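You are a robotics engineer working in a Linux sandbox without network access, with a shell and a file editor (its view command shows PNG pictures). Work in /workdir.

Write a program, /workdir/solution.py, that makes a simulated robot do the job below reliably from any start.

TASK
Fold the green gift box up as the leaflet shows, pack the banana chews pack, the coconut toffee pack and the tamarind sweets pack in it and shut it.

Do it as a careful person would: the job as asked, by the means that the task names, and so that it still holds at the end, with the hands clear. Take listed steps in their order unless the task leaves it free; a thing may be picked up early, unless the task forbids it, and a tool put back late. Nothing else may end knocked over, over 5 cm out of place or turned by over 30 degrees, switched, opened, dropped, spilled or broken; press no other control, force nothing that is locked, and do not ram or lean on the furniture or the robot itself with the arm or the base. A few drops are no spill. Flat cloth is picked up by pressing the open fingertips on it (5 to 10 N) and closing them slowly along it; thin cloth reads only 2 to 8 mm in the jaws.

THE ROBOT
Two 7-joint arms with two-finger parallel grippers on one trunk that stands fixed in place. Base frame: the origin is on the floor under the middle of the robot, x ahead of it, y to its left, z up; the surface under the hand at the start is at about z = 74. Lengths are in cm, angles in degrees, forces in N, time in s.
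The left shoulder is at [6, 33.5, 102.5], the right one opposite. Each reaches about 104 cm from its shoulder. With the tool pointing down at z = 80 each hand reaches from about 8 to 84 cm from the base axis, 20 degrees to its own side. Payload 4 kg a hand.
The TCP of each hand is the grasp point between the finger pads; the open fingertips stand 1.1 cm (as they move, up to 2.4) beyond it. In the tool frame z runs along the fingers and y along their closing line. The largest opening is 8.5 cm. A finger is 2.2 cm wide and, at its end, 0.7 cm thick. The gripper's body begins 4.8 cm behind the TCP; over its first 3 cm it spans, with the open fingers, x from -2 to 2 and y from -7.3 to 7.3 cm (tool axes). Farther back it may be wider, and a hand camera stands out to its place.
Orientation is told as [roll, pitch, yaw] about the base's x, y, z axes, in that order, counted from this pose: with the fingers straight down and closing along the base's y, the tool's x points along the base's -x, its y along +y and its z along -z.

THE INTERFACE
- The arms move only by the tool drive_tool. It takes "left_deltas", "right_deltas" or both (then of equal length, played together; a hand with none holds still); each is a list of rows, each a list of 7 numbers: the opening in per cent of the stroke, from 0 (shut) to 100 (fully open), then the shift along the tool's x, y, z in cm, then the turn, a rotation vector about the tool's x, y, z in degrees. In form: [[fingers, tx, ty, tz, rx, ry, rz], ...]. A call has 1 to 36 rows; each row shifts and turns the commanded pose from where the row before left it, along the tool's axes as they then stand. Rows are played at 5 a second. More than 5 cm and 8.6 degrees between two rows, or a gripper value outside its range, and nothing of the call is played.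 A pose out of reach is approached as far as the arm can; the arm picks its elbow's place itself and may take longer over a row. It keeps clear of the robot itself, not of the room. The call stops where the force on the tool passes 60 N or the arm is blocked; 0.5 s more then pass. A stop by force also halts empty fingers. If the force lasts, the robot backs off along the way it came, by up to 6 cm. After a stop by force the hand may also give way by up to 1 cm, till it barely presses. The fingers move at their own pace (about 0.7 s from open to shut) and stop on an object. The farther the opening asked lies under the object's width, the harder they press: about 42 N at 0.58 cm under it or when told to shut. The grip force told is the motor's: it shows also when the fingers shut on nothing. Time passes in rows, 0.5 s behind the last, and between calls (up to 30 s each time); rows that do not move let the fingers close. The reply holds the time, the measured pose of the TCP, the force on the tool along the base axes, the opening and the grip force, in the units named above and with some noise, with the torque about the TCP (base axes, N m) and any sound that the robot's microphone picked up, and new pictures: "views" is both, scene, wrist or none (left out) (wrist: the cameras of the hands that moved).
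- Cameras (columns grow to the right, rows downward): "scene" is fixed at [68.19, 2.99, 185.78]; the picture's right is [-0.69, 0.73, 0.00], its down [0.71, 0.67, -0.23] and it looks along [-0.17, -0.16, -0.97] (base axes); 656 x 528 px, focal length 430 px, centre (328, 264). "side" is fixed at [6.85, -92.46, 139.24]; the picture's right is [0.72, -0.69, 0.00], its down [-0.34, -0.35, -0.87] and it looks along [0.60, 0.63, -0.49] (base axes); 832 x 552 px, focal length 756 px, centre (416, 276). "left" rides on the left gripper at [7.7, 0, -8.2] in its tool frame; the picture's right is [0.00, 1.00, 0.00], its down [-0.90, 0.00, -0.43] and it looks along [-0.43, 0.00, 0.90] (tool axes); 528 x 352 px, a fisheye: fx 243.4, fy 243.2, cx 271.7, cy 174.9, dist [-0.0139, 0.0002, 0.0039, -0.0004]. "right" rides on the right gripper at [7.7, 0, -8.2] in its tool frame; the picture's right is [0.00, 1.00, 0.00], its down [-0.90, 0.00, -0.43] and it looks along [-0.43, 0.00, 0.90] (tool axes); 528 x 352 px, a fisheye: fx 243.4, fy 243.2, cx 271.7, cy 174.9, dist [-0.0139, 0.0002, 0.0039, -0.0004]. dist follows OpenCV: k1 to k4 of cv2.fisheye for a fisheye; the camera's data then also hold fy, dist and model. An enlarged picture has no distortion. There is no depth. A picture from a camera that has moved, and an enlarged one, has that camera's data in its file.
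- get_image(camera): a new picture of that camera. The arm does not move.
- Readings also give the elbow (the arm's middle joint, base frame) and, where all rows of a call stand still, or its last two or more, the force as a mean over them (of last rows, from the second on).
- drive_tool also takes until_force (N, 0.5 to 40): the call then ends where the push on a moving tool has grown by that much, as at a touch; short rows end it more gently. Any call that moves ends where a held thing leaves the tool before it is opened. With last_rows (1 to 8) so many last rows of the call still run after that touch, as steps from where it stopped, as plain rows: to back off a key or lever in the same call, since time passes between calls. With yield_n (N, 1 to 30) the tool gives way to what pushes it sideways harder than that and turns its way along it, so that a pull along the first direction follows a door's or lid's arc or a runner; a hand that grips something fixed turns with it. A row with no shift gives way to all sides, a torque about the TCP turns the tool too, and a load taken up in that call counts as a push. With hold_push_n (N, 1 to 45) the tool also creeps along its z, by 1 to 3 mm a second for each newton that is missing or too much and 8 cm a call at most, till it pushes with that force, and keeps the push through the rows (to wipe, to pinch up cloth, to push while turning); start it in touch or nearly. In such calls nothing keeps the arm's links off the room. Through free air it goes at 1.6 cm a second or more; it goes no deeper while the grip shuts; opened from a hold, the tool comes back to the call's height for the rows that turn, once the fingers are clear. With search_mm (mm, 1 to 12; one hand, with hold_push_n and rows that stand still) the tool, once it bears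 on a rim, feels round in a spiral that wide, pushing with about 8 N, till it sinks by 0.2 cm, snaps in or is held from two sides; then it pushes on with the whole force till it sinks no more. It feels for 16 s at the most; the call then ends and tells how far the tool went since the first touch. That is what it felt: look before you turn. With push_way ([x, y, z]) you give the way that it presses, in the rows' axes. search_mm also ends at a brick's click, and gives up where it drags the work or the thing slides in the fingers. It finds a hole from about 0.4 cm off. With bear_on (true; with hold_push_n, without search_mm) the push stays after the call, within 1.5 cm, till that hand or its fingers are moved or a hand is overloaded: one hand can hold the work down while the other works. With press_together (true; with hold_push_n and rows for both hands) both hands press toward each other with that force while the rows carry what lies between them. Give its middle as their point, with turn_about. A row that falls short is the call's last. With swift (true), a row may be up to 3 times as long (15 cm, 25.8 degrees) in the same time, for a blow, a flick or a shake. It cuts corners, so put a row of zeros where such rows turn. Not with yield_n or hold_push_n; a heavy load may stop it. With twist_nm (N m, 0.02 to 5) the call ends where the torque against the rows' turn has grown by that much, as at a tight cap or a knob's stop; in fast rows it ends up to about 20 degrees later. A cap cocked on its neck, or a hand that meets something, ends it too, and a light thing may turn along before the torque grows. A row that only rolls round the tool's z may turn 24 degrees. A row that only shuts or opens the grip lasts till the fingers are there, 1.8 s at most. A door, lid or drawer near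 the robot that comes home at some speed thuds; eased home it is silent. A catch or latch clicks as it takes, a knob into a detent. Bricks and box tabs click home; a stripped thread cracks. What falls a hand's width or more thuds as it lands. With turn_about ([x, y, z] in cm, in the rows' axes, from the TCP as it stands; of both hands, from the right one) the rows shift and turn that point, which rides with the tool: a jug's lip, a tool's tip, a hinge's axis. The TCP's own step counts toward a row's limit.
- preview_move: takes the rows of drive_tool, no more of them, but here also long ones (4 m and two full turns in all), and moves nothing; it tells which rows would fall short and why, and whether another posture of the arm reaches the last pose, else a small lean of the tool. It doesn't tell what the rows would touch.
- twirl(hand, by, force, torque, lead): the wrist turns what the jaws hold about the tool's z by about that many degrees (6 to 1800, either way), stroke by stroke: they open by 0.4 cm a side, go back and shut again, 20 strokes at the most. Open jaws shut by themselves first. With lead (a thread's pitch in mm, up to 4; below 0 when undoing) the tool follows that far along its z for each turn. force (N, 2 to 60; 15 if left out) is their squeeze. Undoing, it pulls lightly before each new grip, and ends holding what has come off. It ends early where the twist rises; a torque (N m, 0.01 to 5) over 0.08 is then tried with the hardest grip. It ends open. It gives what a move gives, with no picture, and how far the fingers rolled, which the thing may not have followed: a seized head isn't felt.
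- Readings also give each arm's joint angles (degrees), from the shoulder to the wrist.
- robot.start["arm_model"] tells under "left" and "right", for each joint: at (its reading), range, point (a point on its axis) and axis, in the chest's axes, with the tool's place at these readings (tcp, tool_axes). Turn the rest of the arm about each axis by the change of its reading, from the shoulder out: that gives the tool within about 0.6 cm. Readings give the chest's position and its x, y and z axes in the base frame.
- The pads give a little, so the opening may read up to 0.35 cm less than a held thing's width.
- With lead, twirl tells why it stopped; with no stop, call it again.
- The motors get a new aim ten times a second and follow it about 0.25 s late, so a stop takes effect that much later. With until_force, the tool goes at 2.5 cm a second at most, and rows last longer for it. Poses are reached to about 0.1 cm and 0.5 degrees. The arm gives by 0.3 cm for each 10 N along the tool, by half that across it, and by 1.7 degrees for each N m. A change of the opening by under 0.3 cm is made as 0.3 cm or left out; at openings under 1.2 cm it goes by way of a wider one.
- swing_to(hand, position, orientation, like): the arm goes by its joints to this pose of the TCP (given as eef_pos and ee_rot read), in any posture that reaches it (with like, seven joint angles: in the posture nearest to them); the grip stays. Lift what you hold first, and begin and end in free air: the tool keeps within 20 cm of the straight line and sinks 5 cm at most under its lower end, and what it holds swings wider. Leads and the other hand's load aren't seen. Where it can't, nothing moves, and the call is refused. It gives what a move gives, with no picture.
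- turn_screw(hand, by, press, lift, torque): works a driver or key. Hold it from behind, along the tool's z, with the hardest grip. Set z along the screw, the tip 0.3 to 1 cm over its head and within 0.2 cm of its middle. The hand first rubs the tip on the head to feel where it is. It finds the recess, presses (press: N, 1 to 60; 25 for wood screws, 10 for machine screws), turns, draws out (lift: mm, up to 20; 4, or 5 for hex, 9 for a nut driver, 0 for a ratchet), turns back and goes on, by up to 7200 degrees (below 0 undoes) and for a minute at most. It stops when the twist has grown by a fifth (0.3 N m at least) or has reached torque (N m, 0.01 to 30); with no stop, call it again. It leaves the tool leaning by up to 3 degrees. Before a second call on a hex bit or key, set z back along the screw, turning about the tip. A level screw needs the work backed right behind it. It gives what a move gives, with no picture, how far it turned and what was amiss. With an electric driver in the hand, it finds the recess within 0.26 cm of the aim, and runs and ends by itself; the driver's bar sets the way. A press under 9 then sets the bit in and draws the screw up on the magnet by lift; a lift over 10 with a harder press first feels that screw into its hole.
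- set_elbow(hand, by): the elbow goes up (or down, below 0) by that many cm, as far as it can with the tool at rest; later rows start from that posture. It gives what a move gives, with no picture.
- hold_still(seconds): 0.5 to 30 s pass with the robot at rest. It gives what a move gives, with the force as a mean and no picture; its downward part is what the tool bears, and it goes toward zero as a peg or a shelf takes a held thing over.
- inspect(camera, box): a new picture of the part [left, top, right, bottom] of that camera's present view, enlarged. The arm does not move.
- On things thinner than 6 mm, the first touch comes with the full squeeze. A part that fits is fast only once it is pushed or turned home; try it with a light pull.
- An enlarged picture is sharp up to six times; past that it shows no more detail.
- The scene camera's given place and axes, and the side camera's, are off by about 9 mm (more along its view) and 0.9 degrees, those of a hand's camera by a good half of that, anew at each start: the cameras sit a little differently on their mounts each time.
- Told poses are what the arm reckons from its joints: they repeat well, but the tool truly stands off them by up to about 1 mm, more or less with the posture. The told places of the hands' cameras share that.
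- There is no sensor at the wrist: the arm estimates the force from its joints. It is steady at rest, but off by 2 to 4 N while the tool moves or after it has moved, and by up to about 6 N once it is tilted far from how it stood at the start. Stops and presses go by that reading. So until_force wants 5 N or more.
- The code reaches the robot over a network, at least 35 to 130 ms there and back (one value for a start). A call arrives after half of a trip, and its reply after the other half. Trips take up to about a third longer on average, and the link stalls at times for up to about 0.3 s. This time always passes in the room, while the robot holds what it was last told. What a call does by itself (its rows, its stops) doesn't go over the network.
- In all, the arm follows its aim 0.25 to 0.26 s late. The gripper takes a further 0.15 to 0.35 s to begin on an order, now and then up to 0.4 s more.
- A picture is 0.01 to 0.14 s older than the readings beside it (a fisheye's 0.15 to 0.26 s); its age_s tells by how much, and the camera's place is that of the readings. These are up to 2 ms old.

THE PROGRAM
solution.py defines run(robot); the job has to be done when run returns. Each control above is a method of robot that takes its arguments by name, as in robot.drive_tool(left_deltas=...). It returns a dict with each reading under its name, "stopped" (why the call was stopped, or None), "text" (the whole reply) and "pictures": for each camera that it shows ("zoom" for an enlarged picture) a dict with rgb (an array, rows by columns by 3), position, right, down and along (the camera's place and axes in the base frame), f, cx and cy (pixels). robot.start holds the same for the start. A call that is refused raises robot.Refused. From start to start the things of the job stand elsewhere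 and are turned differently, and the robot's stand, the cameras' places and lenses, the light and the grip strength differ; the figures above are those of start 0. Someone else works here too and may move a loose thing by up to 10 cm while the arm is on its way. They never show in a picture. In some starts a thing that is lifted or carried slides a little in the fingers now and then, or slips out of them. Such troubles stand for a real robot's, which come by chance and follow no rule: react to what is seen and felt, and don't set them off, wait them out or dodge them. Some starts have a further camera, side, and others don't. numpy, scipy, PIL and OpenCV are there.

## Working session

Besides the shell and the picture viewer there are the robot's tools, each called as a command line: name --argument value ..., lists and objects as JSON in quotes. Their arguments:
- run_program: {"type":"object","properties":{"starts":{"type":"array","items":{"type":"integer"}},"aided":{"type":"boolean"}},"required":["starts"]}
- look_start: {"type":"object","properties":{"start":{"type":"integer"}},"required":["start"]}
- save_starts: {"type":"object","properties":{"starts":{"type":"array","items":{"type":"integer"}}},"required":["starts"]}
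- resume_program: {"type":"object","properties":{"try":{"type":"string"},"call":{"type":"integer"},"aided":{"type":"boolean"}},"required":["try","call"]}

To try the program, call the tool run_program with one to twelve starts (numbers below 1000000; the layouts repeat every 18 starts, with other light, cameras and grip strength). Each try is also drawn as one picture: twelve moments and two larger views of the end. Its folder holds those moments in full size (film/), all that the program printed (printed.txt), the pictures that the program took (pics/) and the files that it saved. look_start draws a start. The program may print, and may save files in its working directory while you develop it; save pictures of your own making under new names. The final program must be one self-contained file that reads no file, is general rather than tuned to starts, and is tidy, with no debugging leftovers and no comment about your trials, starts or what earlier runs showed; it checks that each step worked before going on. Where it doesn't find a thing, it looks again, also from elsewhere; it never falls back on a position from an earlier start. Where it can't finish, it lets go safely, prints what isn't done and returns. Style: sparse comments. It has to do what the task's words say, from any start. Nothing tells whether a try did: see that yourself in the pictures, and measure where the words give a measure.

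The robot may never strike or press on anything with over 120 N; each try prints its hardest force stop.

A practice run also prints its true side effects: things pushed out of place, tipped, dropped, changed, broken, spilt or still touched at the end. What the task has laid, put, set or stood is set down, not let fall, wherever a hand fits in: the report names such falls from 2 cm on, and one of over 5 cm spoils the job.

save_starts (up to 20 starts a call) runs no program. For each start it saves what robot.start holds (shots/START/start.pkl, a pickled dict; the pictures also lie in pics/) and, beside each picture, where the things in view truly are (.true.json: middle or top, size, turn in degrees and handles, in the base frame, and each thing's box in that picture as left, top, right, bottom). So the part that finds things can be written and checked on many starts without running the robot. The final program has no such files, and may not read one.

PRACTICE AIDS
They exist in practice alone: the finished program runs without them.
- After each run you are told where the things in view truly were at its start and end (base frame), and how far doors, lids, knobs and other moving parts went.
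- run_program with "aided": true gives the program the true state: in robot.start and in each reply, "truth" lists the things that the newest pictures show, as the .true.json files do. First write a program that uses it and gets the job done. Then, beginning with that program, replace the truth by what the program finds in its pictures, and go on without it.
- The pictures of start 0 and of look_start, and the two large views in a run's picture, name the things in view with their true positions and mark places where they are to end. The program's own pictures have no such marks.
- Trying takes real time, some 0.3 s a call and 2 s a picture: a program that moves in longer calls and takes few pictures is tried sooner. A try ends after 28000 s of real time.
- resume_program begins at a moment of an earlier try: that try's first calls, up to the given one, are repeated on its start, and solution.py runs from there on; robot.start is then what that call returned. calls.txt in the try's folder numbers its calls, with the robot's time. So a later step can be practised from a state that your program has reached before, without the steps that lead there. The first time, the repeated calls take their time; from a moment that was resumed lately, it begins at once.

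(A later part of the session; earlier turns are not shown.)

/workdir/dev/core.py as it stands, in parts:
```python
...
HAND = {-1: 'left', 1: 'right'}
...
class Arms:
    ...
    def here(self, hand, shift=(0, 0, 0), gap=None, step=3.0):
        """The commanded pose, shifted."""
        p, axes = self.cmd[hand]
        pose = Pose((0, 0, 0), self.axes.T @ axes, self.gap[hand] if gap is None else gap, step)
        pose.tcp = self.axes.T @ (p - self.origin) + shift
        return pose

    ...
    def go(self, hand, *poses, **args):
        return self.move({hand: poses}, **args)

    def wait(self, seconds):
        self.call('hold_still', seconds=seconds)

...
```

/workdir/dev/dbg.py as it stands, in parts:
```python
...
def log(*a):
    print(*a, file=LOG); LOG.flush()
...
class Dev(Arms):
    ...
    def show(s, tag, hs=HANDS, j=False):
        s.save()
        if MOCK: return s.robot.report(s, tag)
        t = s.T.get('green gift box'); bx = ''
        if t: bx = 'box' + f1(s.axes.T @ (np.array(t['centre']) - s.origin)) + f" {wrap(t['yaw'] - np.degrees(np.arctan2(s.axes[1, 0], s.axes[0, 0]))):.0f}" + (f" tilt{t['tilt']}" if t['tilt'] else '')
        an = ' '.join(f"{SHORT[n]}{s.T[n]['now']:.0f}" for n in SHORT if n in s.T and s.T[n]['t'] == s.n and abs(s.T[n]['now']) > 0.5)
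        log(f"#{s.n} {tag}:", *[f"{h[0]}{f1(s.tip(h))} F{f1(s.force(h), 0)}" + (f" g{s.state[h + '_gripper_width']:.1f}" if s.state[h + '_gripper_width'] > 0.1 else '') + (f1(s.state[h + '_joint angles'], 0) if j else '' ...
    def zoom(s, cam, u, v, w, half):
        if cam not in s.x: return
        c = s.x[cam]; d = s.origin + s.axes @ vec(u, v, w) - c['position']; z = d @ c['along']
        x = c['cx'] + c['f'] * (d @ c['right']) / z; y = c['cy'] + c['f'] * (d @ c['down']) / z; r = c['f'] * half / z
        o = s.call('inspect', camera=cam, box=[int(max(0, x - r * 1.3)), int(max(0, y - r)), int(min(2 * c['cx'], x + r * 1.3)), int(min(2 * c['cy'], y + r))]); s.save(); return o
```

```bash
cd /workdir; cat dev/ops.py; cat dev/a2.py dev/a3.py dev/a4.py; cat dev/mk dev/lg dev/mont.py dev/mock.py
```

```text
MOCK = False
HOME = (1, 34, -35, 80, 20, 72, 142)
CANON = (49, 5, -90)


def home(b):
    for s, h in HAND.items():
        b.swing(h, (46, -s * 20, 98), DOWN, HOME)


SIZES = {'banana': (10, 5), 'coconut': (9, 4.8), 'tamarind': (8, 4.6)}


def inward(b, s, along=U):
    """of the two senses of a direction, the one the wrist of side s can turn the camera to"""
    return along if (b.axes @ along) @ vec(-0.35, s, 0) > 0 else -along


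def grab(b, s, key):
    h, width = HAND[s], SIZES[key][1]
    b.set_frame(*b.pack(key)); R = aim(W, inward(b, s))
    b.go(h, Pose((0, 0, 10), R, 8.5, 4), Pose((0, 0, 3.5), R, 8.5), Pose((0, 0, 0.9), R, 8, 1.5), Pose((0, 0, 0.7), R, width - 0.5), Pose((0, 0, 0.7), R, width - 0.5))
    b.wait(0.5); b.show('grabbed', h)
    b.go(h, b.here(h, W * 3, step=1.5))


def park(b, s, key, x, y):
    h, width = HAND[s], SIZES[key][1]
    grab(b, s, key)
    b.set_frame(x, y, 0); R = aim(W, -U)
    b.go(h, Pose((0, 0, 3.7), R, width - 0.5), Pose((0, 0, 0.7), R, width - 0.5, 1), Pose((0, 0, 0.9), R, width + 2.5))
    b.go(h, b.here(h), b.here(h, W * 10))


def drag(b, x, y, yaw, gain=1.65, depth=0.5):
    """two shut fingers slide the flat blank toward the pose"""
    da = wrap(yaw - b.where()[2]); shift = b.axes.T @ (vec(x, y, 74) - b.origin)
    k = min(1, 25 / max(abs(da), 1e-3), 7 / max(np.linalg.norm(shift), 1e-3)) * gain
    da, shift = da * k, shift * k
    R = b.axes.T @ DOWN
    d = turn(W, -da / 2) @ b.axes.T @ vec(0, -1, 0)
    P = {h: vec(0, 1.5, 0) - shift * 0.2 + s * 14.5 * d for s, h in HAND.items()}
    b.move({h: [Pose(P[h] + 6 * W, R, 0, 4), Pose(P[h] + 1.3 * W, R, 0, 2), Pose(P[h] - depth * W, R, 0, 0.5)] for h in HANDS})
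    b.show('pressed')
    n = int(max(abs(da) / 4, np.linalg.norm(shift) / 1.2, 1))
    b.move({h: [Pose(shift * t + turn(W, da * t) @ P[h] - depth * W, R) for t in np.arange(1, n + 1) / n] for h in HANDS})
    b.move({h: [b.here(h, (0, 0, 1.5), step=0.7), b.here(h, (0, 0, 10))] for h in HANDS})
    b.zoom('scene', 0, 8, 0, 22); b.show(f'dragged by {f1(shift)} {da:.0f}'); b.refit()


def settle(b, x, y, yaw):
    for _ in range(12):
        p = b.where()
        if np.hypot(p[0] - x, p[1] - y) < 1.5 and abs(wrap(p[2] - yaw)) < 3: return
        drag(b, x, y, yaw)


def press(b, h, at, R, gap, depth=1.6):
    low = 1.1 * abs(R[2, 0]) * 0.7
    at = vec(*at) + W * (low + CARD)
    b.go(h, Pose(at - R[:, 2] * 10, R, gap), Pose(at + W * 0.8, R, gap), Pose(at - W * depth, R, gap, 0.5))


def unpress(b, h, depth=2.2):
    b.go(h, b.here(h, (0, 0, depth), step=0.7), b.here(h, W * depth - b.here(h).axes[:, 2] * 9))


def pry(b, s, hinge, length, cam, top=72, pre=0.7):
    F, out = HAND[s], s * U
    hinge = vec(*hinge, 0); R = aim(W, cam)
    ref = (R.T @ -out) * 0.65
    P = lambda x, w, st: Pose(hinge + out * x + W * w, R, 0, st, ref)
    b.go(F, P(length + 1, 8, 3), P(length + 1, 0.8, 2), P(length + 1, -0.2, 0.35), P(length - 0.9, -0.2, 0.35))
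    e = (b.tip(F) - hinge) @ out - 0.65
    b.show(f'in e={e - length:.2f}', F)
    A = lambda a: P((e - pre) * cosd(a) + 0.13 * sind(a), 0.15 + (e - pre) * sind(a) - 0.13 * cosd(a) - 0.2 * max(0, 1 - a / 10), 0.6)
    b.go(F, *[A(a) for a in range(0, top + 1, 4)]); b.show(f'   {top}', F)
    b.wait(1)
    b.go(F, b.here(F, out * 0.7 + W * 1.2, step=0.7), b.here(F, out * 3 + W * 4)); b.show('   off', F)


def scoop(s, hinge, length, cam, gap=7):
    """open jaws whose lower finger slides along the table under a raised flap"""
    R = aim(tilt(54, s * U), cam)
    ref = vec(0, np.sign(R[:, 1] @ -W) * (gap / 2 + 0.33), -0.33)
    P = lambda x, w, st: Pose(vec(*hinge, 0) + s * U * x + W * w, R, gap, st, ref)
    return [P(length + 2, 6, 3), P(length + 1.5, 0.65, 1.5), P(3.6, 0.65, 0.8)]


def back_wall(b, s=-1):
    F, H = HAND[s], HAND[-s]
    b.zoom('scene', s * 6, 16, 0, 12); b.refit()
    b.go(F, Pose((s * 17, 20, 10), aim(W, -s * U)))
    press(b, H, (-s * 4, 20.5, 0), aim(tilt(20, -V), -V), 8.5, 1.4); b.show('hold')
    pry(b, s, (s * 9.7, 20.5), 5.5, V)
    unpress(b, H); b.refit()
    press(b, H, (s * 3, -3.5, 0), aim(tilt(33, -V), -V), 8.5, 1.5); b.show('hold')

    def wing(th, phi, lid, gap=0, step=1.5, v=19, depth=2.0):
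        Rb = turn(U, th); Rl = Rb @ turn(U, lid)
        o = vec(0, 6.65, 0.15) + Rb @ V * 6.5 + Rl @ vec(s * 9.7, v - 13.15, 0)
        out = Rl @ (s * U * cosd(phi) + W * sind(phi))
        return Pose(o + out * depth, aim(out, Rl @ V), gap, step)
    b.go(F, *scoop(s, (s * 9.7, 19), 5.5, V)); b.show('scoop', F)
    b.go(F, wing(0, 45, 0, 1.6, 0.5)); b.show('round wing', F)
    b.go(F, wing(0, 45, 0)); b.wait(0.5)
    f = lambda t: wing(t, np.interp(t, (5, 70, 120, 160), (45, 0, 0, -20)), np.interp(t, (100, 160), (0, -50)))
    b.go(F, *[f(t) for t in range(5, 141, 5)]); b.show('140')
    b.go(F, *[f(t) for t in range(145, 161, 5)]); b.show('160', j=True)
    b.zoom('side', 0, 5, 8, 22); b.wait(4)
    b.go(F, *[wing(t, np.interp(t, (85, 160), (5, -20)), np.interp(t, (85, 160), (-15, -50))) for t in range(155, 84, -5)]); b.show('back')
    b.go(F, b.here(F, gap=5)); b.wait(0.5); b.go(F, b.here(F, (s * 7, 0, 0))); b.show('let go')
    unpress(b, H)


def front_wall(b, s=1):
    F, H = HAND[s], HAND[-s]
    b.go(H, Pose((-s * 22, 0, 16), aim(tilt(30, -s * U), s * U)), Pose((-s * 16, -9, 14), aim(W, -V)))
    b.go(F, Pose((s * 22, -9, 12), aim(W, -V)))
    b.zoom('scene', s * 6, -5, 0, 12); b.refit()
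    press(b, H, (-s * 2, -8.5, 0), aim(tilt(10, -V), -V), 8.5, 1.4); b.show('hold')
    pry(b, s, (s * 10.5, -9.5), 6.2, -V)
    unpress(b, H); b.refit()
    press(b, H, (-s * 1, 1.8, 0), aim(tilt(6, -V), -V), 8.5, 1.7); b.show('hold')

    def ear(th, phi, gap=0, step=1.5, r=3.6, beta=14):
        Rw = turn(-U, th)
        out, radial = Rw @ (s * U * cosd(phi) + W * sind(phi)), Rw @ -V
        up = out * cosd(beta) + radial * sind(beta)
        return Pose(vec(s * 10.5, -6.65, 0.15) + radial * r + out * 2.4, aim(up, radial), gap, step)
    b.go(F, *scoop(s, (s * 10.5, -10.3), 6.2, -V)); b.show('scoop', F)
    b.go(F, ear(0, 42, 1.6, 0.5)); b.show('round ear', F)
    b.go(F, ear(0, 42)); b.wait(0.5)
    f = lambda t: ear(t, np.interp(t, (0, 90, 160), (42, 0, -40)))
    b.go(F, *[f(t) for t in range(5, 151, 5)]); b.show('150')
    b.wait(5)
    b.go(F, *[f(t) for t in range(145, 84, -5)]); b.show('back')
    b.go(F, b.here(F, gap=4)); b.wait(0.5); b.go(F, b.here(F, -7 * b.here(F).axes[:, 2])); b.show('let go')
    unpress(b, H)


def ear_in(b, s, t, top=155):
    """sweeps the ear on side s of the front (t=-1) or back (t=1) wall round its hinge"""
    F = HAND[s]
    hinge = vec(s * 10.5, t * 6.75, 1.1)

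    def pose(a, r=4.8, clear=0.0, w=0.0, step=1.2):
        along, outer = s * U * cosd(a) - t * V * sind(a), s * U * sind(a) + t * V * cosd(a)
        up = unit(tilt(42, s * U) - V * (np.interp(a, (70, 140), (0, 0.35)) if t > 0 else 0))
        R = aim(up, -V)
        half = np.abs(R[:, :2].T @ outer) @ (1.1, 0.65)
        return Pose(hinge + along * r + outer * (0.15 + half + clear) + W * w, R, 0, step)
    a0 = -22
    b.go(F, pose(a0, 7.5, 1, 8, 3), pose(a0, 7.5, 1, 0, 2), pose(a0, 5.3, 1))
    b.go(F, *[pose(a, np.interp(a, (30, 90), (5.3, 4.8))) for a in range(a0, top + 1, 8)], pose(top)); b.show(f'ear {s} {t}', F)
    b.wait(4)
    b.go(F, *[pose(a, step=2) for a in range(top, 59, -15)], pose(60, 6, 1.5, 1, 2), pose(60, 9, 2, 9, 3)); b.show('   off', F)


def ears(b, s):
    F, H = HAND[s], HAND[-s]
    b.zoom('scene', s * 5, 0, 0, 12); b.refit()
    b.go(F, Pose((s * 24, -3, 12), aim(tilt(42, s * U), -V)))
    press(b, H, (-s * 3, -0.5, 0), aim(tilt(6, -V), -V), 7, 1.4); b.show('hold')
    ear_in(b, s, -1)
    ear_in(b, s, 1)
    unpress(b, H)


def draw_up(b, s):
    """open fingers press on both ears' top edges and close, which draws the front and back wall upright"""
    h = HAND[s]; R = aim(W, -s * U)
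    P = lambda w, gap, step=0.25: Pose((s * 10.5, 0, w), R, gap, step)
    b.go(h, Pose((s * 9, 0, 13), R, 8.5), P(7.8, 8.5, 2), P(6.6, 8.5, 0.5), P(6.2, 7), P(5.8, 5.5), P(5.6, 4.4), P(5.6, 4.4)); b.show('drawn', h)


def side(b, s, first=True):
    F, H = HAND[s], HAND[-s]
    b.zoom('scene', s * 8, 0, 0, 13); b.refit()
    b.move({F: [Pose((s * 26, 0, 12), aim(W, -V))], H: [Pose((-s * 8, 0, 14), aim(tilt(10, -s * U), s * U - V), 3)]})
    if first:
        draw_up(b, -s); b.wait(2); b.go(H, b.here(H, W * 2, step=0.7), b.here(H, W * 7)); b.show('released', H)
    press(b, H, (-s * 3.7, 0.3, 0), aim(tilt(20, -s * U), s * U), 2, 1.5); b.show('hold', H)
    pry(b, s, (s * 18, 0), 6.3, -V)

    def jaws(x, w, gap, lean, step=1.0, finger=1):
        """(x, w): the tip of the inner (1) or outer (-1) finger's pad"""
        across = vec(s * cosd(lean), 0, -sind(lean))
        return Pose(vec(s * x, 0, w) + across * finger * gap / 2, aim(tilt(lean, s * U), -V), gap, step)
    low = lambda x, w, gap, step=1.0: jaws(x, w, gap, 54, step, -1)
    flat = lambda x, w, step=1.0, lean=42: Pose((s * x, 0, w), aim(tilt(lean, s * U), -s * U), 0, step)
    b.go(F, low(26.5, 6, 7, 3), low(25.5, 0.7, 7, 2), low(19.2, 0.7, 7), low(17.8, 3, 7.5), low(15.8, 4.3, 8.5), low(14, 4.8, 8.5)); b.show('raised', F); b.wait(1)
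    b.go(F, low(17, 5, 8.5, 2), low(24, 8, 8.5, 2), flat(24, 7, 2), flat(21, 3.3, 2, 52)); b.show('again', F)
    b.go(F, flat(18, 3.5, 1, 52), flat(16, 5.2, 1, 50), flat(13.8, 6.6, 1, 46)); b.show('up', F)
    b.go(F, flat(11.3, 7.3)); b.show('up', F)
    b.go(F, flat(10.6, 7.25, 0.3)); b.show('poke', F)
    b.go(F, flat(10.1, 7.05, 0.3)); b.show('poke', F)
    b.go(F, flat(9.9, 6.6, 0.3)); b.show('poke', F); b.wait(3)
    b.go(F, flat(11.5, 7.8, 0.6), flat(18.5, 8, 2), jaws(18.5, 10, 5, 50, 2)); b.show('behind', F)
    if first:
        unpress(b, H); draw_up(b, -s)
    b.go(F, jaws(14, 11, 6.5, 50, 1.5), jaws(9.8, 10.8, 6.5, 50), jaws(7.2, 9.3, 6.4, 48)); b.show('over', F)
    b.go(F, jaws(6.3, 7.4, 5.9, 36)); b.show('over', F)
    b.go(F, jaws(6.5, 5.8, 5.1, 26), jaws(7.1, 4.3, 4.15, 16)); b.show('down', F)
    b.go(F, jaws(8.2, 3.4, 2.9, 7)); b.show('down', F)
    b.go(F, jaws(9.0, 3.1, 2.0, 0)); b.show('down', F)
    b.go(F, jaws(9.5, 3.1, 1.5, 0)); b.show('down', F)
    b.go(F, jaws(10.0, 3.1, 1.0, 0)); b.show('down', F)
    b.go(F, jaws(10.4, 3.1, 0.2, 0)); b.wait(1); b.show('squeeze', F)
    b.zoom('side', s * 8, 0, 5, 14); b.wait(2)
    b.go(F, jaws(9, 3.1, 3, 0)); b.wait(0.5); b.show('open', F)
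    b.go(F, jaws(9, 10, 3, 0, 2), jaws(20, 13, 0, 0, 3)); b.show('off', F)
    b.go(H, b.here(H, W * 2.5, step=0.7), b.here(H, W * 10))
    b.zoom('scene', s * 8, 0, 5, 13)


def run(robot):
    b = Dev(robot); b.refit()
    home(b)
    if MOCK: b.set_frame(*CANON)
    else:
        b.zoom('scene', 0, 8, 0, 45)
        park(b, -1, 'banana', 42, 46); park(b, -1, 'coconut', 56, 46); park(b, 1, 'tamarind', 42, -38)
        home(b); b.refit(); b.zoom('scene', 0, 8, 0, 22); b.refit()
        settle(b, *CANON)
    b.show('canon', j=True)
    back_wall(b); b.show('back', j=True)
    front_wall(b)
    b.zoom('scene', 0, 0, 0, 20); b.show('walls', j=True)
    ears(b, 1); b.zoom('scene', 0, 0, 0, 20); b.show('ears', j=True)
    ears(b, -1); b.zoom('scene', 0, 0, 0, 20); b.show('ears', j=True)

RESUME = '023_start16'
def run(robot):
    b = Dev(robot)
    if MOCK: b.set_frame(*CANON); home(b); b.x['an'] = dict(FW=85, BW=80, LID=-16, LFE=90, RFE=90, LBE=90, RBE=90)
    side(b, -1); b.show('done', j=True)

RESUME = '028_start16'
def run(robot):
    b = Dev(robot); s = -1; F, H = HAND[s], HAND[-s]
    if MOCK:
        b.set_frame(*CANON); home(b); b.x['an'] = dict(FW=90, BW=88, LID=-16, LFE=90, RFE=90, LBE=90, RBE=90, LO=90, LT=65, LI=115, RO=90, RT=90, RI=90)
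        b.go(H, Pose((-s * 10.5, 0, 9), aim(W, s * U), 4)); b.go(F, Pose((s * 10.5, 0, 9), aim(W, -V), 4)); b.show('start')
    def jaws(x, w, gap, lean, step=1.0, finger=1, v=0):
        across = vec(s * cosd(lean), 0, -sind(lean))
        return Pose(vec(s * x, v, w) + across * finger * gap / 2, aim(tilt(lean, s * U), -V), gap, step)
    b.zoom('side', s * 8, 0, 5, 14); b.refit()
    top = lambda x, w, lean, step: jaws(x, w, 0, lean, step, v=2)
    b.go(F, jaws(9, 3.1, 3, 0)); b.wait(0.5)
    b.go(F, jaws(8.5, 9, 4, 0, 2), top(17, 10, 30, 2), top(17.5, 6.5, 50, 2))
    b.go(F, top(15.3, 6.2, 50, 1), top(13.2, 7.0, 45, 1), top(10.8, 7.35, 30, 1), top(10.4, 6.8, 15, 0.3), top(10.2, 5.7, 0, 0.3)); b.show('press', F)
    b.go(H, b.here(H, W * 2, step=0.7), b.here(H, W * 6)); b.show('H off', F)
    b.go(H, jaws(-4, 12, 0, -25, 3, v=-2.5), jaws(3, 6, 0, -45, 2, v=-2.5), jaws(4.5, 4, 0, -45, 1, v=-2.5)); b.show('H in', j=True)
    b.go(H, jaws(8.5, 3, 0, -45, 1, v=-2.5)); b.show('push')
    b.go(H, jaws(9.4, 3, 0, -45, 0.3, v=-2.5)); b.show('push')
    b.go(H, jaws(9.9, 3, 0, -45, 0.3, v=-2.5)); b.show('push')
    b.go(F, top(10.2, 5.3, 0, 0.2)); b.show('press')
    b.go(F, top(10.2, 4.9, 0, 0.2)); b.show('press'); b.wait(3); b.show('held')
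    b.go(H, jaws(6, 4, 0, -45, 1, v=-2.5), jaws(-4, 12, 0, -25, 3, v=-2.5)); b.show('H out')
    b.go(F, top(10.2, 8, 0, 0.6), top(17, 12, 0, 2)); b.wait(2); b.show('off', F)
    b.zoom('side', s * 8, 0, 5, 14); b.zoom('scene', s * 8, 0, 5, 14); b.show('end', F)
#!/bin/bash
cd /workdir; cat dev/core.py dev/dbg.py "${@/#/dev/}" > solution.py; python3 -m py_compile solution.py
#!/bin/bash
cat $(ls -d /workdir/runs/*|tail -1)/log.txt
import sys,glob,cv2,numpy as np,os
run=sorted(glob.glob('/workdir/runs/*'))[-1] if sys.argv[1]=='last' else glob.glob(f'/workdir/runs/{sys.argv[1]}*')[0]
fs=sorted(f for f in glob.glob(run+'/pics/*.png') if not os.path.basename(f).startswith('000'))
if len(sys.argv)>2 and sys.argv[2]!='all': fs=[f for f in fs if any(os.path.basename(f).startswith(k.zfill(3)) for k in sys.argv[2].split(','))]
w=int(sys.argv[3]) if len(sys.argv)>3 else 500; h=int(w*0.76)
ims=[]
for f in fs:
    i=cv2.imread(f); s=min(w/i.shape[1],h/i.shape[0]); i=cv2.resize(i,None,fx=s,fy=s,interpolation=cv2.INTER_AREA)
    o=np.zeros((h,w,3),np.uint8); o[:i.shape[0],:i.shape[1]]=i[:h,:w]; o=(255*(o/255.)**0.75).astype(np.uint8); cv2.putText(o,os.path.basename(f)[:-4],(4,14),0,0.5,(0,255,255)); ims.append(o)
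nc=min(len(ims),max(1,1600//w))
while len(ims)%nc: ims.append(np.zeros_like(ims[0]))
cv2.imwrite('/workdir/tmp/m.png',np.vstack([np.hstack(ims[i:i+nc]) for i in range(0,len(ims),nc)]))
print(run,len(fs))
# python3 dev/mock.py [x y yaw]: dry run of solution.py; prints hand-hand / table clearance and IK trouble per show()
import sys,os; sys.path.insert(0,'/workdir/dev'); os.chdir('/workdir/tmp')
from kin import *
D=np.diag([-1.,1,-1]); H=('left','right')
class Mock:
    class Refused(Exception): pass
    def __init__(s):
        s.arm={h:Arm(h) for h in H}; s.q={h:np.array([1,34,-35,80,20,72,142.]) for h in H}; s.g={h:0 for h in H}; s.t=0
        s.p={h:s.arm[h].fk(s.q[h])[:2] for h in H}; s.start=s.read(); s.reset()
    def reset(s): s.hh=(8,'',''); s.tb=(9,''); s.ik={h:0 for h in H}; s.lim={h:(0,0,0) for h in H}
    def read(s):
        o={'stopped':None,'text':'','time':s.t,'pictures':{}}
        for h in H:
            o[h+'_eef_pos']=s.p[h][0]; o[h+'_ee_rot']=Rot.from_matrix(s.p[h][1]@D).as_euler('xyz',degrees=True); o[h+'_gripper_width']=s.g[h]*.085
            o[h+'_contact_force']=[0,0,0]; o[h+'_joint angles']=s.q[h]; o[h+'_grip_force']=0
        return o
    def drive_tool(s,**k):
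        n=len(k.get('left_deltas') or k['right_deltas']); s.t+=n*.2+.5
        for i in range(n):
            for h in H:
                if h+'_deltas' not in k: continue
                r=k[h+'_deltas'][i]; p,R=s.p[h]; assert np.linalg.norm(r[1:4])<=5 and np.linalg.norm(r[4:])<=8.6
                s.p[h]=(p+R@r[1:4],R@Rot.from_rotvec(r[4:],degrees=True).as_matrix()); s.g[h]=r[0]
                s.q[h],e,er=s.arm[h].ik(s.q[h],*s.p[h]); s.ik[h]=max(s.ik[h],e+er/3)
                z=abs(s.q[h]-s.arm[h].rng.mean(1))/np.diff(s.arm[h].rng)[:,0]*2; j=z.argmax(); s.lim[h]=max(s.lim[h],(z[j],j+1,s.q[h][j]))
                P,L=world(*s.p[h],s.g[h]); m=~np.isin(L,('pad','follower')); j=P[m,2].argmin(); s.tb=min(s.tb,(P[m,2][j]-74,h[0]+L[m][j]))
            s.hh=min(s.hh,hh((*s.p['left'],s.g['left']),(*s.p['right'],s.g['right'])))
        return s.read()
    def swing_to(s,hand,position,orientation,like):
        R=Rot.from_euler('xyz',orientation,degrees=True).as_matrix()@D; s.p[hand]=(np.array(position),R); s.q[hand]=s.arm[hand].ik(np.array(like,float),*s.p[hand],200)[0]; return s.read()
    def hold_still(s,seconds): s.t+=seconds; return s.read()
    def __getattr__(s,n):
        if n in('inspect','get_image','set_elbow'): return lambda **k:s.read()
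        raise AttributeError(n)
    def report(s,b,tag):
        t=f'{s.t:4.0f}s {tag}:'
        if s.hh[0]<3: t+=f' hands {s.hh[0]:.1f} {s.hh[1]}/{s.hh[2]}'
        if s.tb[0]<1.2: t+=f' table {s.tb[0]:.1f} {s.tb[1]}'
        for h in H:
            if s.ik[h]>0.3: t+=f' {h} IK {s.ik[h]:.1f}'
            if s.lim[h][0]>0.9: t+=f' {h} j{s.lim[h][1]}={s.lim[h][2]:.0f}'
            if 'an' in b.x: c=clear((b.axes.T@(s.p[h][0]-b.origin),b.axes.T@s.p[h][1],s.g[h]),b.x['an']); t+=f' | {h[0]}{c}' if c else ''
        print(t); s.reset()
ns={}; exec(open('/workdir/solution.py').read(),ns); ns['RESUME']=None; ns['MOCK']=True; ns['run'](Mock())
```

```bash
cd /workdir; cat dev/kin.py; cat dev/viz.py; cat runs/030_start16/log.txt; cat runs/028_start16/log.txt
```

```text
# offline arm kinematics, hand model and a mock robot (dev only)
import numpy as np, pickle
from scipy.spatial.transform import Rotation as Rot
from scipy.spatial import cKDTree
S=pickle.load(open('/workdir/shots/16/start.pkl','rb'))
CH=np.array(S['chest position'])
class Arm:
    def __init__(s,h):
        m=S['arm_model'][h]; s.h=h; s.at=np.array(m['at']); s.rng=np.array(m['range']); s.pt=np.array(m['point'])+CH; s.ax=np.array(m['axis'])
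        s.tcp=np.array(m['tcp'])+CH; s.R=np.array(m['tool_axes']).T
    def fk(s,q):
        R=np.eye(3); t=np.zeros(3); P=[];A=[]
        for i in range(7):
            P.append(R@s.pt[i]+t); A.append(R@s.ax[i])
            Q=Rot.from_rotvec(s.ax[i]*np.radians(q[i]-s.at[i])).as_matrix()
            t=t+R@(s.pt[i]-Q@s.pt[i]); R=R@Q
        return R@s.tcp+t,R@s.R,np.array(P),np.array(A)
    def ik(s,q,p,R,it=25):
        q=q.copy()
        for k in range(it):
            x,Q,P,A=s.fk(q); e=np.r_[(p-x),30*Rot.from_matrix(R@Q.T).as_rotvec()]
            if k>2 and np.linalg.norm(e)<0.01: break
            J=np.vstack([np.cross(A,x-P).T,30*A.T])
            mid=s.rng.mean(1); half=(s.rng[:,1]-s.rng[:,0])/2; z=(q-mid)/half
            w=1/(1+60*np.maximum(0,abs(z)-0.85)**2*100)
            Jw=J*w; dq=w*(J.T@np.linalg.solve(Jw@J.T+np.eye(6)*1.0,e))
            if k<2:
                N=np.eye(7)-np.linalg.pinv(J)@J; dq+=N@(-0.06*z**7+0.0005*np.r_[np.cross(A[:3],P[3]-P[:3])[:,2],0,0,0,0])
            q=np.clip(q+np.degrees(dq*min(1,0.3/(abs(dq).max()+1e-9))),s.rng[:,0],s.rng[:,1])
        x,Q,P,A=s.fk(q)
        return q,np.linalg.norm(p-x),np.degrees(Rot.from_matrix(R@Q.T).magnitude())
def tipz(gap): return 1.1-4.4+np.sqrt(5.75**2-(gap/2-0.57)**2)
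def boxpts(x0,x1,y0,y1,z0,z1,st=0.6):
    g=[np.linspace(a,b,max(2,int(abs(b-a)/st)+1)) for a,b in((x0,x1),(y0,y1),(z0,z1))]
    P=np.stack(np.meshgrid(*g,indexing='ij'),-1); m=np.ones(P.shape[:3],bool); m[1:-1,1:-1,1:-1]=False
    return P[m]
def link(a,b,r,hx):
    a=np.array(a);b=np.array(b); n=int(np.linalg.norm(b-a)/0.5)+2; out=[]
    for t in np.linspace(0,1,n):
        c=a+(b-a)*t
        for an in np.arange(0,360,45):
            for x in np.linspace(-hx,hx,5): out.append([x,c[0]+r*np.cos(np.radians(an)),c[1]+r*np.sin(np.radians(an))])
    return np.array(out)
def cyl(r,z0,z1):
    return np.array([[r*np.cos(a),r*np.sin(a),z] for z in np.arange(z0,z1,0.8) for a in np.linspace(0,6.283,30,endpoint=False)])
_H={}
def hand(g):
    k=int(round(g/5))
    if k in _H: return _H[k]
    gap=k*5*0.085; h=gap/2; t=tipz(gap); al=np.arcsin((h-0.57)/5.75); q=np.radians(40.06)-al
    cj=(3.06+3.15*np.cos(q)+0.41*np.sin(q),5.49+3.15*np.sin(q)-0.41*np.cos(q)-13.84); fj=(h+2.55,t-5.1)
    f={'pad':boxpts(-1.1,1.1,h,h+0.65,t-3.75,t-0.05,0.35),
       'follower':np.vstack([link((h+0.95,t-1.6),(h+1.0,t-3.6),0.35,0.75),link((h+1.0,t-3.9),fj,0.5,1.35)]),
       'link':np.vstack([link(fj,cj,0.6,1.1),link(cj,(3.06,-8.35),0.7,1.35),link((h+0.75,t-4.45),(1.32,-7.75),0.6,1.95)])}
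    f={n:np.vstack([P,P*[1,-1,1]]) for n,P in f.items()}
    f['palm']=boxpts(-3,3,-3.7,3.7,-10.2,-6.5); f['cyl']=np.vstack([cyl(3.75,-24,-10.2),cyl(4.7,-35,-24)])
    f['block']=boxpts(-5.7,-3,-1.5,1.5,-11.8,-8.2); f['cam']=boxpts(5,9.5,-2,2,-11.6,-8.0); f['vision']=boxpts(3.7,8,-4.5,4.5,-16,-14)
    P=np.vstack(list(f.values())); L=np.concatenate([[n]*len(v) for n,v in f.items()]); _H[k]=(P,L); return _H[k]
def world(p,R,g): P,L=hand(g); return p+P@R.T,L
def hh(a,b):
    A,La=world(*a); B,Lb=world(*b); d,i=cKDTree(A).query(B,distance_upper_bound=8); k=d.argmin()
    return (d[k],La[i[k]],Lb[k]) if d[k]<8 else (8,'','')
def panels(an):
    """name -> (origin, e1, e2, outline) in the box frame; an: dict of short names"""
    def r(ax,a): return Rot.from_rotvec(np.array(ax,float)*np.radians(a)).as_matrix()
    g=lambda k:an.get(k,0); out={}
    def add(n,par,piv,ax,poly):
        R,t=out[par][:2] if par else (np.eye(3),np.array([0,0,0.15])); Q=r(ax,g(n)); piv=np.array([*piv,0.])
        out[n]=(R@Q,t+R@(piv-Q@piv),np.array(poly,float))
    add('base',None,(0,0),(1,0,0),[(-10.83,-6.65),(10.83,-6.65),(10.83,6.65),(-10.83,6.65)])
    add('FW','base',(0,-6.65),(-1,0,0),[(-10.5,-6.65),(10.5,-6.65),(10.5,-13.15),(-10.5,-13.15)])
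    add('BW','base',(0,6.65),(1,0,0),[(-10.5,6.65),(10.5,6.65),(10.5,13.15),(-10.5,13.15)])
    add('LID','BW',(0,13.15),(1,0,0),[(-9.7,13.15),(9.7,13.15),(9.7,26.1),(-9.7,26.1)])
    add('TK','LID',(0,26.1),(1,0,0),[(-9.2,26.1),(9.2,26.1),(9.2,30.5),(7.7,32),(-7.7,32),(-9.2,30.5)])
    for s,c in((1,'R'),(-1,'L')):
        m=lambda P:[(s*u,v) for u,v in P]; ax=(0,-s,0)
        for t,e,w in((-1,'FE','FW'),(1,'BE','BW')): add(c+e,w,(s*10.5,0),ax,m([(10.5,t*6.85),(16.7,t*6.85),(16.7,t*11.55),(14.2,t*12.85),(10.5,t*12.85)]))
        add(c+'O','base',(s*10.83,0),ax,m([(10.83,-6.8),(17.34,-6.8),(17.34,6.8),(10.83,6.8)]))
        add(c+'T',c+'O',(s*17.34,0),ax,m([(17.34,-6.8),(18,-6.8),(18,6.8),(17.34,6.8)]))
        add(c+'I',c+'T',(s*18,0),ax,m([(18,-6.35),(24.5,-6.05),(24.5,6.05),(18,6.35)]))
        add(c+'W','LID',(s*9.7,0),ax,m([(9.7,13.3),(12,14.2),(14,16.6),(15.2,18.8),(15.2,23.2),(9.7,25.4)]))
    return out
def panelpts(an,st=0.3):
    import cv2; out={}
    for n,(R,t,poly) in panels(an).items():
        a,b=poly.min(0),poly.max(0); U=np.stack(np.meshgrid(np.arange(a[0],b[0],st),np.arange(a[1],b[1],st)),-1).reshape(-1,2)
        e=np.roll(poly,-1,0)-poly; c=e[:,0]*(U[:,None,1]-poly[:,1])-e[:,1]*(U[:,None,0]-poly[:,0]); U=U[(c>=-1e-6).all(1)|(c<=1e-6).all(1)]
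        out[n]=np.c_[U,np.zeros(len(U))]@R.T+t
    return out
def clear(pose,an,lim=1.0,skip=('pad',)):
    """pose in the box frame; nearest non-pad hand part to each panel"""
    P,L=world(*pose); m=~np.isin(L,skip); P,L=P[m],L[m]; T=cKDTree(P); s=''
    for n,Q in panelpts(an).items():
        d,i=T.query(Q,distance_upper_bound=lim+.15); k=d.argmin()
        if d[k]<lim+.15: s+=f' {n}~{L[i[k]]}:{d[k]-.15:.1f}'
    k=P[:,2].argmin()
    if P[k,2]<lim: s+=f' table~{L[k]}:{P[k,2]:.1f}'
    return s
def family(h,p,R,j1s=range(-90,121,15)):
    """postures for a TCP pose, one for each reading of joint 1 that has a solution"""
    a=Arm(h); keep=a.rng.copy(); rng=np.random.default_rng(0); out=[]
    for j1 in j1s:
        seen=[]
        for seed in ([j1,35,-35,80,20,70,140],[j1,50,0,70,0,60,0],[j1,50,40,90,0,60,-100],[j1,70,-60,90,0,40,100],[j1,50,30,110,70,20,60]):
            a.rng=keep.copy(); a.rng[0]=(j1-.01,j1+.01)
            q,e,er=a.ik(np.array(seed,float),p,R,60)
            if e<0.1 and er<0.5 and q[1]>0 and not any(abs(q-s).max()<8 for s in seen): seen.append(q); out.append((q,a.fk(q)[2][3]))
    return out
import numpy as np, cv2, json, glob
def load(png):
    c=json.load(open(png[:-4]+'.json')); c={k:(np.array(v) if isinstance(v,list) else v) for k,v in c.items()}
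    c['rgb']=cv2.imread(png)[:,:,::-1]; return c
def project(c,P):
    d=np.asarray(P,float)-c['position']; x=d@c['right']; y=d@c['down']; z=d@c['along']
    if c.get('model')=='fisheye':
        r=np.hypot(x,y)+1e-9; t=np.arctan2(r,z); k=c['dist']; td=t*(1+k[0]*t**2+k[1]*t**4+k[2]*t**6+k[3]*t**8)
        return np.stack([c['cx']+c['f']*td*x/r,c['cy']+c['fy']*td*y/r],-1)
    return np.stack([c['cx']+c['f']*x/z,c['cy']+c['f']*y/z],-1)
def ortho(c,ctr,yaw,ur,vr,s,z=74.3):
    u=np.arange(ur[0],ur[1],1/s); v=np.arange(vr[1],vr[0],-1/s); U,V=np.meshgrid(u,v)
    a=np.radians(yaw); P=np.stack([ctr[0]+U*np.cos(a)-V*np.sin(a),ctr[1]+U*np.sin(a)+V*np.cos(a),0*U+z],-1)
    q=project(c,P).astype(np.float32)-0.5
    im=cv2.remap(np.ascontiguousarray(c['rgb']),q[...,0],q[...,1],cv2.INTER_LINEAR)
    h,w=c['rgb'].shape[:2]; m=(q[...,0]>1)&(q[...,0]<w-2)&(q[...,1]>1)&(q[...,1]<h-2)
    return im,m
resumed 134 330.9 330.9
#139 press: l[-10.4 2.1 6.9] F[-6 -7 24] box[-0.1 0.1 0.1] -1 LFE97 LBE93 LO91 LT62 LI64 LW4 RFE82 RBE88
#140 H off: l[-10.4 2.1 6.9] F[-6 -7 24] box[-0.1 0.2 0.1] -1 BW84 LID-17 LFE96 LBE92 LO90 LT64 LI64 LW4 RFE81 RBE88
#141 H in: l[-10.4 2.1 6.9] F[-6 -7 24][-11 52 -56 93 48 62 119] r[-4.6 -2.6 4.0] F[-1 2 -1][-10 70 -62 102 51 16 119] box[-0.1 0.2 0.1] -1 FW91 BW84 LID-17 LFE90 LBE90 LO90 LT66 LI64 LW4 RFE81 RBE88
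#142 push: l[-10.4 2.1 6.9] F[-6 -7 23] r[-8.5 -2.5 3.0] F[1 1 -3] box[0.0 0.2 0.1] -1 FW91 BW84 LID-17 LFE90 LBE90 LO90 LT67 LI93 LW4 RFE81 RBE88
#143 push: l[-10.4 2.1 6.9] F[-6 -7 23] r[-9.3 -2.5 3.0] F[2 1 -3] box[0.0 0.2 0.1] -1 FW91 BW84 LID-17 LFE90 LBE90 LO90 LT68 LI103 LW4 RFE81 RBE88
#144 push: l[-10.4 2.1 6.9] F[-6 -7 23] r[-9.6 -2.5 3.0] F[5 1 -1] box[0.0 0.2 0.1] -1 FW91 BW84 LID-17 LFE90 LBE90 LO90 LT69 LI107 LW4 RFE81
#145 press: l[-10.4 2.1 6.9] F[-7 -7 29] r[-9.6 -2.5 3.0] F[5 1 -2] box[0.0 0.2 0.1] -1 FW91 BW84 LID-17 LFE90 LBE90 LO90 LT69 LI107 LW4 RFE81
#146 press: l[-10.4 2.1 6.9] F[-8 -9 37] r[-9.6 -2.5 3.0] F[5 2 -2] box[0.0 0.2 0.1] -1 FW91 BW84 LID-17 LFE90 LBE90 LO90 LT69 LI107 LW4 RFE81
#147 held: l[-10.4 2.2 6.9] F[-8 -9 37] r[-9.6 -2.5 3.0] F[5 1 -2] box[0.0 0.2 0.1] -1 FW91 BW84 LID-17 LFE90 LBE90 LO90 LT70 LI107 LW4 RFE81
#148 H out: l[-10.4 2.2 6.9] F[-8 -9 37] r[4.0 -2.5 12.0] F[-2 0 -2] box[0.0 0.2 0.1] -1 FW91 BW84 LID-17 LFE90 LBE90 LO90 LT70 LI107 LW4 RFE81 RBE88
#150 off: l[-17.0 2.0 12.0] F[0 -1 2] box[0.3 0.2 0.1] -1 FW87 LID-17 LFE89 LBE86 LO52 LT40 LI74 LW4 RFE81 RBE88
#152 end: l[-17.0 2.0 12.0] F[0 -1 2] box[0.3 0.2 0.1] -1 FW87 LID-17 LFE89 LBE86 LO52 LT40 LI74 LW4 RFE81 RBE88
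resumed 101 251.8 251.9
#104 drawn: r[10.4 -0.1 5.9] F[-1 -1 5] g4.3 box[-0.0 0.2 0.1] 0 FW92 BW87 LID-16 RFE88 RBE89
#106 released: r[10.5 0.0 12.7] F[-1 1 -1] g4.2 box[-0.0 0.2 0.1] 0 FW87 BW84 LID-16 LW4 RFE88 RBE88
#107 hold: r[3.7 0.3 0.5] F[6 -7 26] g2.0 box[-0.0 0.2 0.1] 0 FW87 BW84 LID-16 LFE89 LBE86 RFE88 RBE88
#108 in e=-0.12: l[-24.8 0.0 -0.1] F[-12 1 4] box[-0.0 0.2 0.1] 0 FW87 BW84 LID-16 LFE89 RFE88 RBE88
#109    72: l[-20.6 0.0 5.6] F[-3 -1 7] box[-0.0 0.2 0.1] 0 FW87 BW83 LFE89 LBE86 LT8 LI64 RFE88 RBE88
#111    off: l[-23.4 -0.1 9.4] F[2 -2 0] box[-0.0 0.2 0.1] 0 FW87 BW83 LID-16 LI32 LW4 RFE88 RBE88
#112 raised: l[-11.5 -0.1 8.3] F[1 -2 1] g8.5 box[-0.0 0.2 0.1] 0 FW87 BW83 LFE89 LBE86 LO57 LT1 LI32 LW4 RFE88 RBE88
#114 again: l[-20.9 -0.0 3.4] F[1 -0 -0] box[-0.0 0.3 0.1] 0 FW87 BW83 LFE89 LBE86 LO26 LT1 LI32 RFE88 RBE88
#115 up: l[-13.7 -0.1 6.7] F[1 1 -0] box[-0.0 0.3 0.1] 0 FW87 BW83 LFE89 LBE86 LO72 LT1 LI32 LW4 RFE88 RBE88
#116 up: l[-11.2 -0.1 7.4] F[0 -1 -0] box[-0.0 0.3 0.1] 0 FW87 BW83 LFE90 LBE90 LO90 LT2 LI33 LW4 RFE88 RBE88
#117 poke: l[-10.8 -0.0 7.4] F[-3 -1 2] box[-0.0 0.3 0.1] 0 FW87 BW83 LFE90 LBE90 LO90 LT7 LI40 LW4 RFE88 RBE88
#118 poke: l[-10.6 -0.0 7.3] F[-8 -2 8] box[-0.0 0.3 0.1] 0 FW86 BW83 LFE121 LBE101 LO92 LT12 LI40 LW4 RFE88 RBE88
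#119 poke: l[-10.4 -0.0 7.3] F[-10 -5 18] box[-0.0 0.3 0.1] 0 FW86 BW83 LFE139 LBE107 LO92 LT14 LI40 LW4 RFE88 RBE88
#121 behind: l[-20.1 -0.1 8.1] F[2 -1 1] g5.0 box[-0.0 0.3 0.1] 0 FW86 BW83 LFE89 LBE86 LO51 LT1 LI33 RFE88 RBE88
   #122>> stopped in row 5 (right hand): the held thing left the tool; the commanded pose is now the measured one
#124 drawn: r[10.3 -0.2 6.0] F[-1 -3 6] g4.4 box[-0.1 0.6 0.1] 1 FW92 LFE89 LBE86 LO51 LT1 LI33 RFE88 RBE88
#125 over: l[-9.3 0.0 7.0] F[1 1 1] g6.6 box[-0.1 0.7 0.1] 1 LFE90 LBE90 LO90 LT8 LI52 LW4 RFE88 RBE88
#126 over: l[-8.7 0.0 5.7] F[3 0 3] g5.9 box[-0.1 0.7 0.1] 1 LFE90 LBE90 LO90 LT13 LI75 LW4 RFE88 RBE88
#127 down: l[-9.0 -0.0 3.8] F[4 -2 1] g4.2 box[-0.1 0.7 0.1] 1 FW92 LFE90 LBE90 LO90 LT11 LI118 RFE88 RBE88
#128 down: l[-9.5 0.1 3.4] F[2 1 2] g2.9 box[-0.0 0.7 0.1] 1 FW92 LFE90 LBE90 LO90 LT10 LI136 RFE87 RBE88
#129 down: l[-10.1 0.1 3.3] F[2 -2 4] g2.2 box[-0.2 0.7 0.1] 1 FW92 LFE90 LBE90 LO90 LT25 LI132 RFE84 RBE88
#130 down: l[-10.3 0.1 3.3] F[2 -1 3] g1.7 box[-0.2 0.7 0.1] 1 FW91 LFE91 LBE90 LO90 LT36 LI129 RFE84 RBE88
#131 down: l[-10.5 0.0 3.2] F[2 1 4] g1.3 box[-0.2 0.7 0.1] 1 FW91 LFE90 LBE90 LO90 LT47 LI126 RFE84 RBE88
#133 squeeze: l[-10.7 0.0 3.1] F[0 -1 4] g0.9 box[-0.2 0.7 0.1] 1 FW91 LFE90 LBE90 LO90 LT58 LI122 RFE84 RBE88
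#137 open: l[-10.5 0.0 3.1] F[4 -0 1] g3.0 box[-0.2 0.7 0.1] 1 FW91 LFE90 LBE89 LO89 LT46 LI113 RFE84 RBE88
#138 off: l[-20.0 -0.0 13.0] F[2 -0 -1] box[-0.3 0.7 0.1] 1 FW92 BW84 LO82 LT36 LW4 RFE83 RBE88 RO1
#140 done: l[-20.0 0.0 13.0] F[1 -0 -0][-28 45 -65 99 44 66 130] r[10.5 -0.1 15.6] F[-1 -0 -1] g4.4[13 39 -34 82 22 66 40] box[-0.3 0.7 0.1] 1 LID-17 LFE89 LBE86 LO52 LT32 LI74 LW4 RFE81 RBE88 RO1
```

View /workdir/start0/pics/000_scene.png

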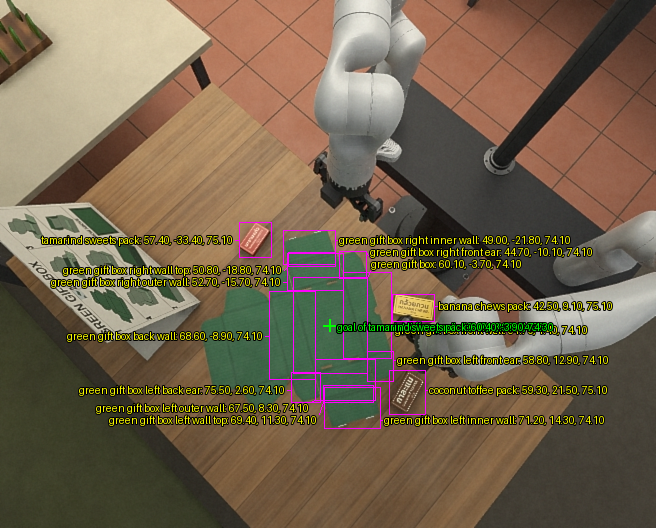

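```bash
cd /workdir; cat > dev/a5.py <<'EOF'

RESUME = '028_start16'
def run(robot):
    b = Dev(robot); s = -1; F, H = HAND[s], HAND[-s]
    b.zoom('side', s * 8, 0, 5, 14)
    log({k: v for k, v in b.T['left inner wall'].items()})
    for i in range(7):
        ok = b.go(F, b.here(F, -W * 0.5, step=0.25), soft=True); b.show('slide', F)
        if not ok: break
    b.wait(2); b.show('held', F)
    b.go(F, b.here(F, gap=2.5)); b.wait(1); b.show('open', F)
    b.go(F, b.here(F, W * 10)); b.show('off', F)
    b.zoom('side', s * 8, 0, 5, 14); b.zoom('scene', s * 8, 0, 5, 14); b.show('end', F)
EOF
dev/mk ops.py a5.py
```

```text
(no output)
```

resume_program --try "runs/028_start16" --call 133 --aided true

```text
start 16: the program ran to its end; ended at 346 s after 14 calls; force stops 0; side effects: gift box right front ear is still touched; picture: runs/031_start16/film.png
truly, at the start (base frame, cm): green gift box middle [52.9, -4.0, 74.1], turned -69.0 degrees; banana chews pack middle [44.2, 39.0, 75.1], turned -81.0 degrees; green gift box inside top [53.2, -3.9, 74.3], turned -69.0 degrees; coconut toffee pack middle [56.3, 27.6, 75.1], turned 3.0 degrees; tamarind sweets pack middle [40.9, -32.8, 75.1], turned -10.0 degrees; green gift box left inner wall middle [45.3, 15.8, 74.1], turned to 0.0 degrees (shut 90.0, open 0.0); green gift box left wall top middle [46.6, 12.5, 74.1], turned to 0.0 degrees (shut 90.0, open 0.0); green gift box front wall middle [43.6, -7.5, 74.1], turned to 0.0 degrees (shut 90.0, open 0.0); green gift box right front ear middle [48.6, -20.1, 74.1], turned to -0.0 degrees (shut 90.0, open 0.0); green gift box left outer wall middle [47.8, 9.2, 74.1], turned to 0.0 degrees (shut 90.0, open 0.0); green gift box left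 front ear middle [38.9, 5.1, 74.1], turned to -0.0 degrees (shut 90.0, open 0.0); green gift box right outer wall middle [57.9, -17.2, 74.1], turned to 0.0 degrees (shut 90.0, open 0.0); green gift box left back ear middle [57.2, 12.1, 74.1], turned to 0.0 degrees (shut 90.0, open 0.0); green gift box right wall top middle [59.2, -20.5, 74.1], turned to 0.0 degrees (shut 90.0, open 0.0); green gift box right inner wall middle [60.4, -23.8, 74.1], turned to 0.0 degrees (shut 90.0, open 0.0); green gift box back wall middle [62.1, -0.5, 74.1], turned to -0.0 degrees (shut 90.0, open 0.0)
truly, at the end (base frame, cm): green gift box middle [50.2, 5.7, 74.2], turned -89.0 degrees; banana chews pack middle [42.1, 46.1, 75.1], turned 180.0 degrees; green gift box inside top [50.6, 5.7, 74.3], turned -89.0 degrees; coconut toffee pack middle [56.1, 46.1, 75.1], turned 0.0 degrees; tamarind sweets pack middle [41.9, -38.1, 75.1], turned 0.0 degrees; green gift box left wall top middle [49.9, 17.4, 80.9], turned to 37.2 degrees (shut 90.0, open 0.0); green gift box right front ear middle [46.8, -5.4, 77.2], turned to 79.9 degrees (shut 90.0, open 0.0); green gift box left inner wall middle [50.0, 14.3, 80.1], turned to 81.7 degrees (shut 90.0, open 0.0); green gift box right back ear middle [54.4, -4.8, 77.6], turned to 88.0 degrees (shut 90.0, open 0.0); green gift box right outer wall middle [50.5, -8.4, 74.2], turned to 0.8 degrees (shut 90.0, open 0.0); green gift box left outer wall middle [49.9, 17.1, 77.4], turned to 80.4 degrees (shut 90.0, open 0.0); green gift box left back ear middle [54.0, 16.4, 77.6], turned to 88.0 degrees (shut 90.0, open 0.0); green gift box left lid wing middle [59.7, 18.0, 86.8], turned to 3.9 degrees (shut 90.0, open 0.0); green gift box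 right wall top middle [50.5, -12.0, 74.2], turned to 0.5 degrees (shut 90.0, open 0.0); green gift box right lid wing middle [60.4, -6.2, 86.7], turned to 0.1 degrees (shut 90.0, open 0.0); green gift box right inner wall middle [50.6, -15.5, 74.3], turned to -0.0 degrees (shut 90.0, open 0.0)
truly, parts that move: green gift box left inner wall turns from 90 (shut) to 0 (open) degrees: 0 at the start, 0 to 121.7 on the way, 81.7 at the end; green gift box left wall top turns from 90 (shut) to 0 (open) degrees: 0 at the start, 0 to 62.3 on the way, 37.2 at the end; green gift box front wall turns from 90 (shut) to 0 (open) degrees: 0 at the start, 0 to 91.4 on the way, 91.4 at the end; green gift box right front ear turns from 90 (shut) to 0 (open) degrees: -0 at the start, -0 to 83.8 on the way, 79.9 at the end; green gift box left outer wall turns from 90 (shut) to 0 (open) degrees: 0 at the start, 0 to 90.4 on the way, 80.4 at the end; green gift box left front ear turns from 90 (shut) to 0 (open) degrees: -0 at the start, -0 to 90 on the way, 89.3 at the end; green gift box right outer wall turns from 90 (shut) to 0 (open) degrees: 0 at the start, 0 to 0.8 on the way, 0.8 at the end; green gift box left back ear turns from 90 (shut) to 0 (open) degrees: 0 at the start, 0 to 90 on the way, 88 at the end
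```

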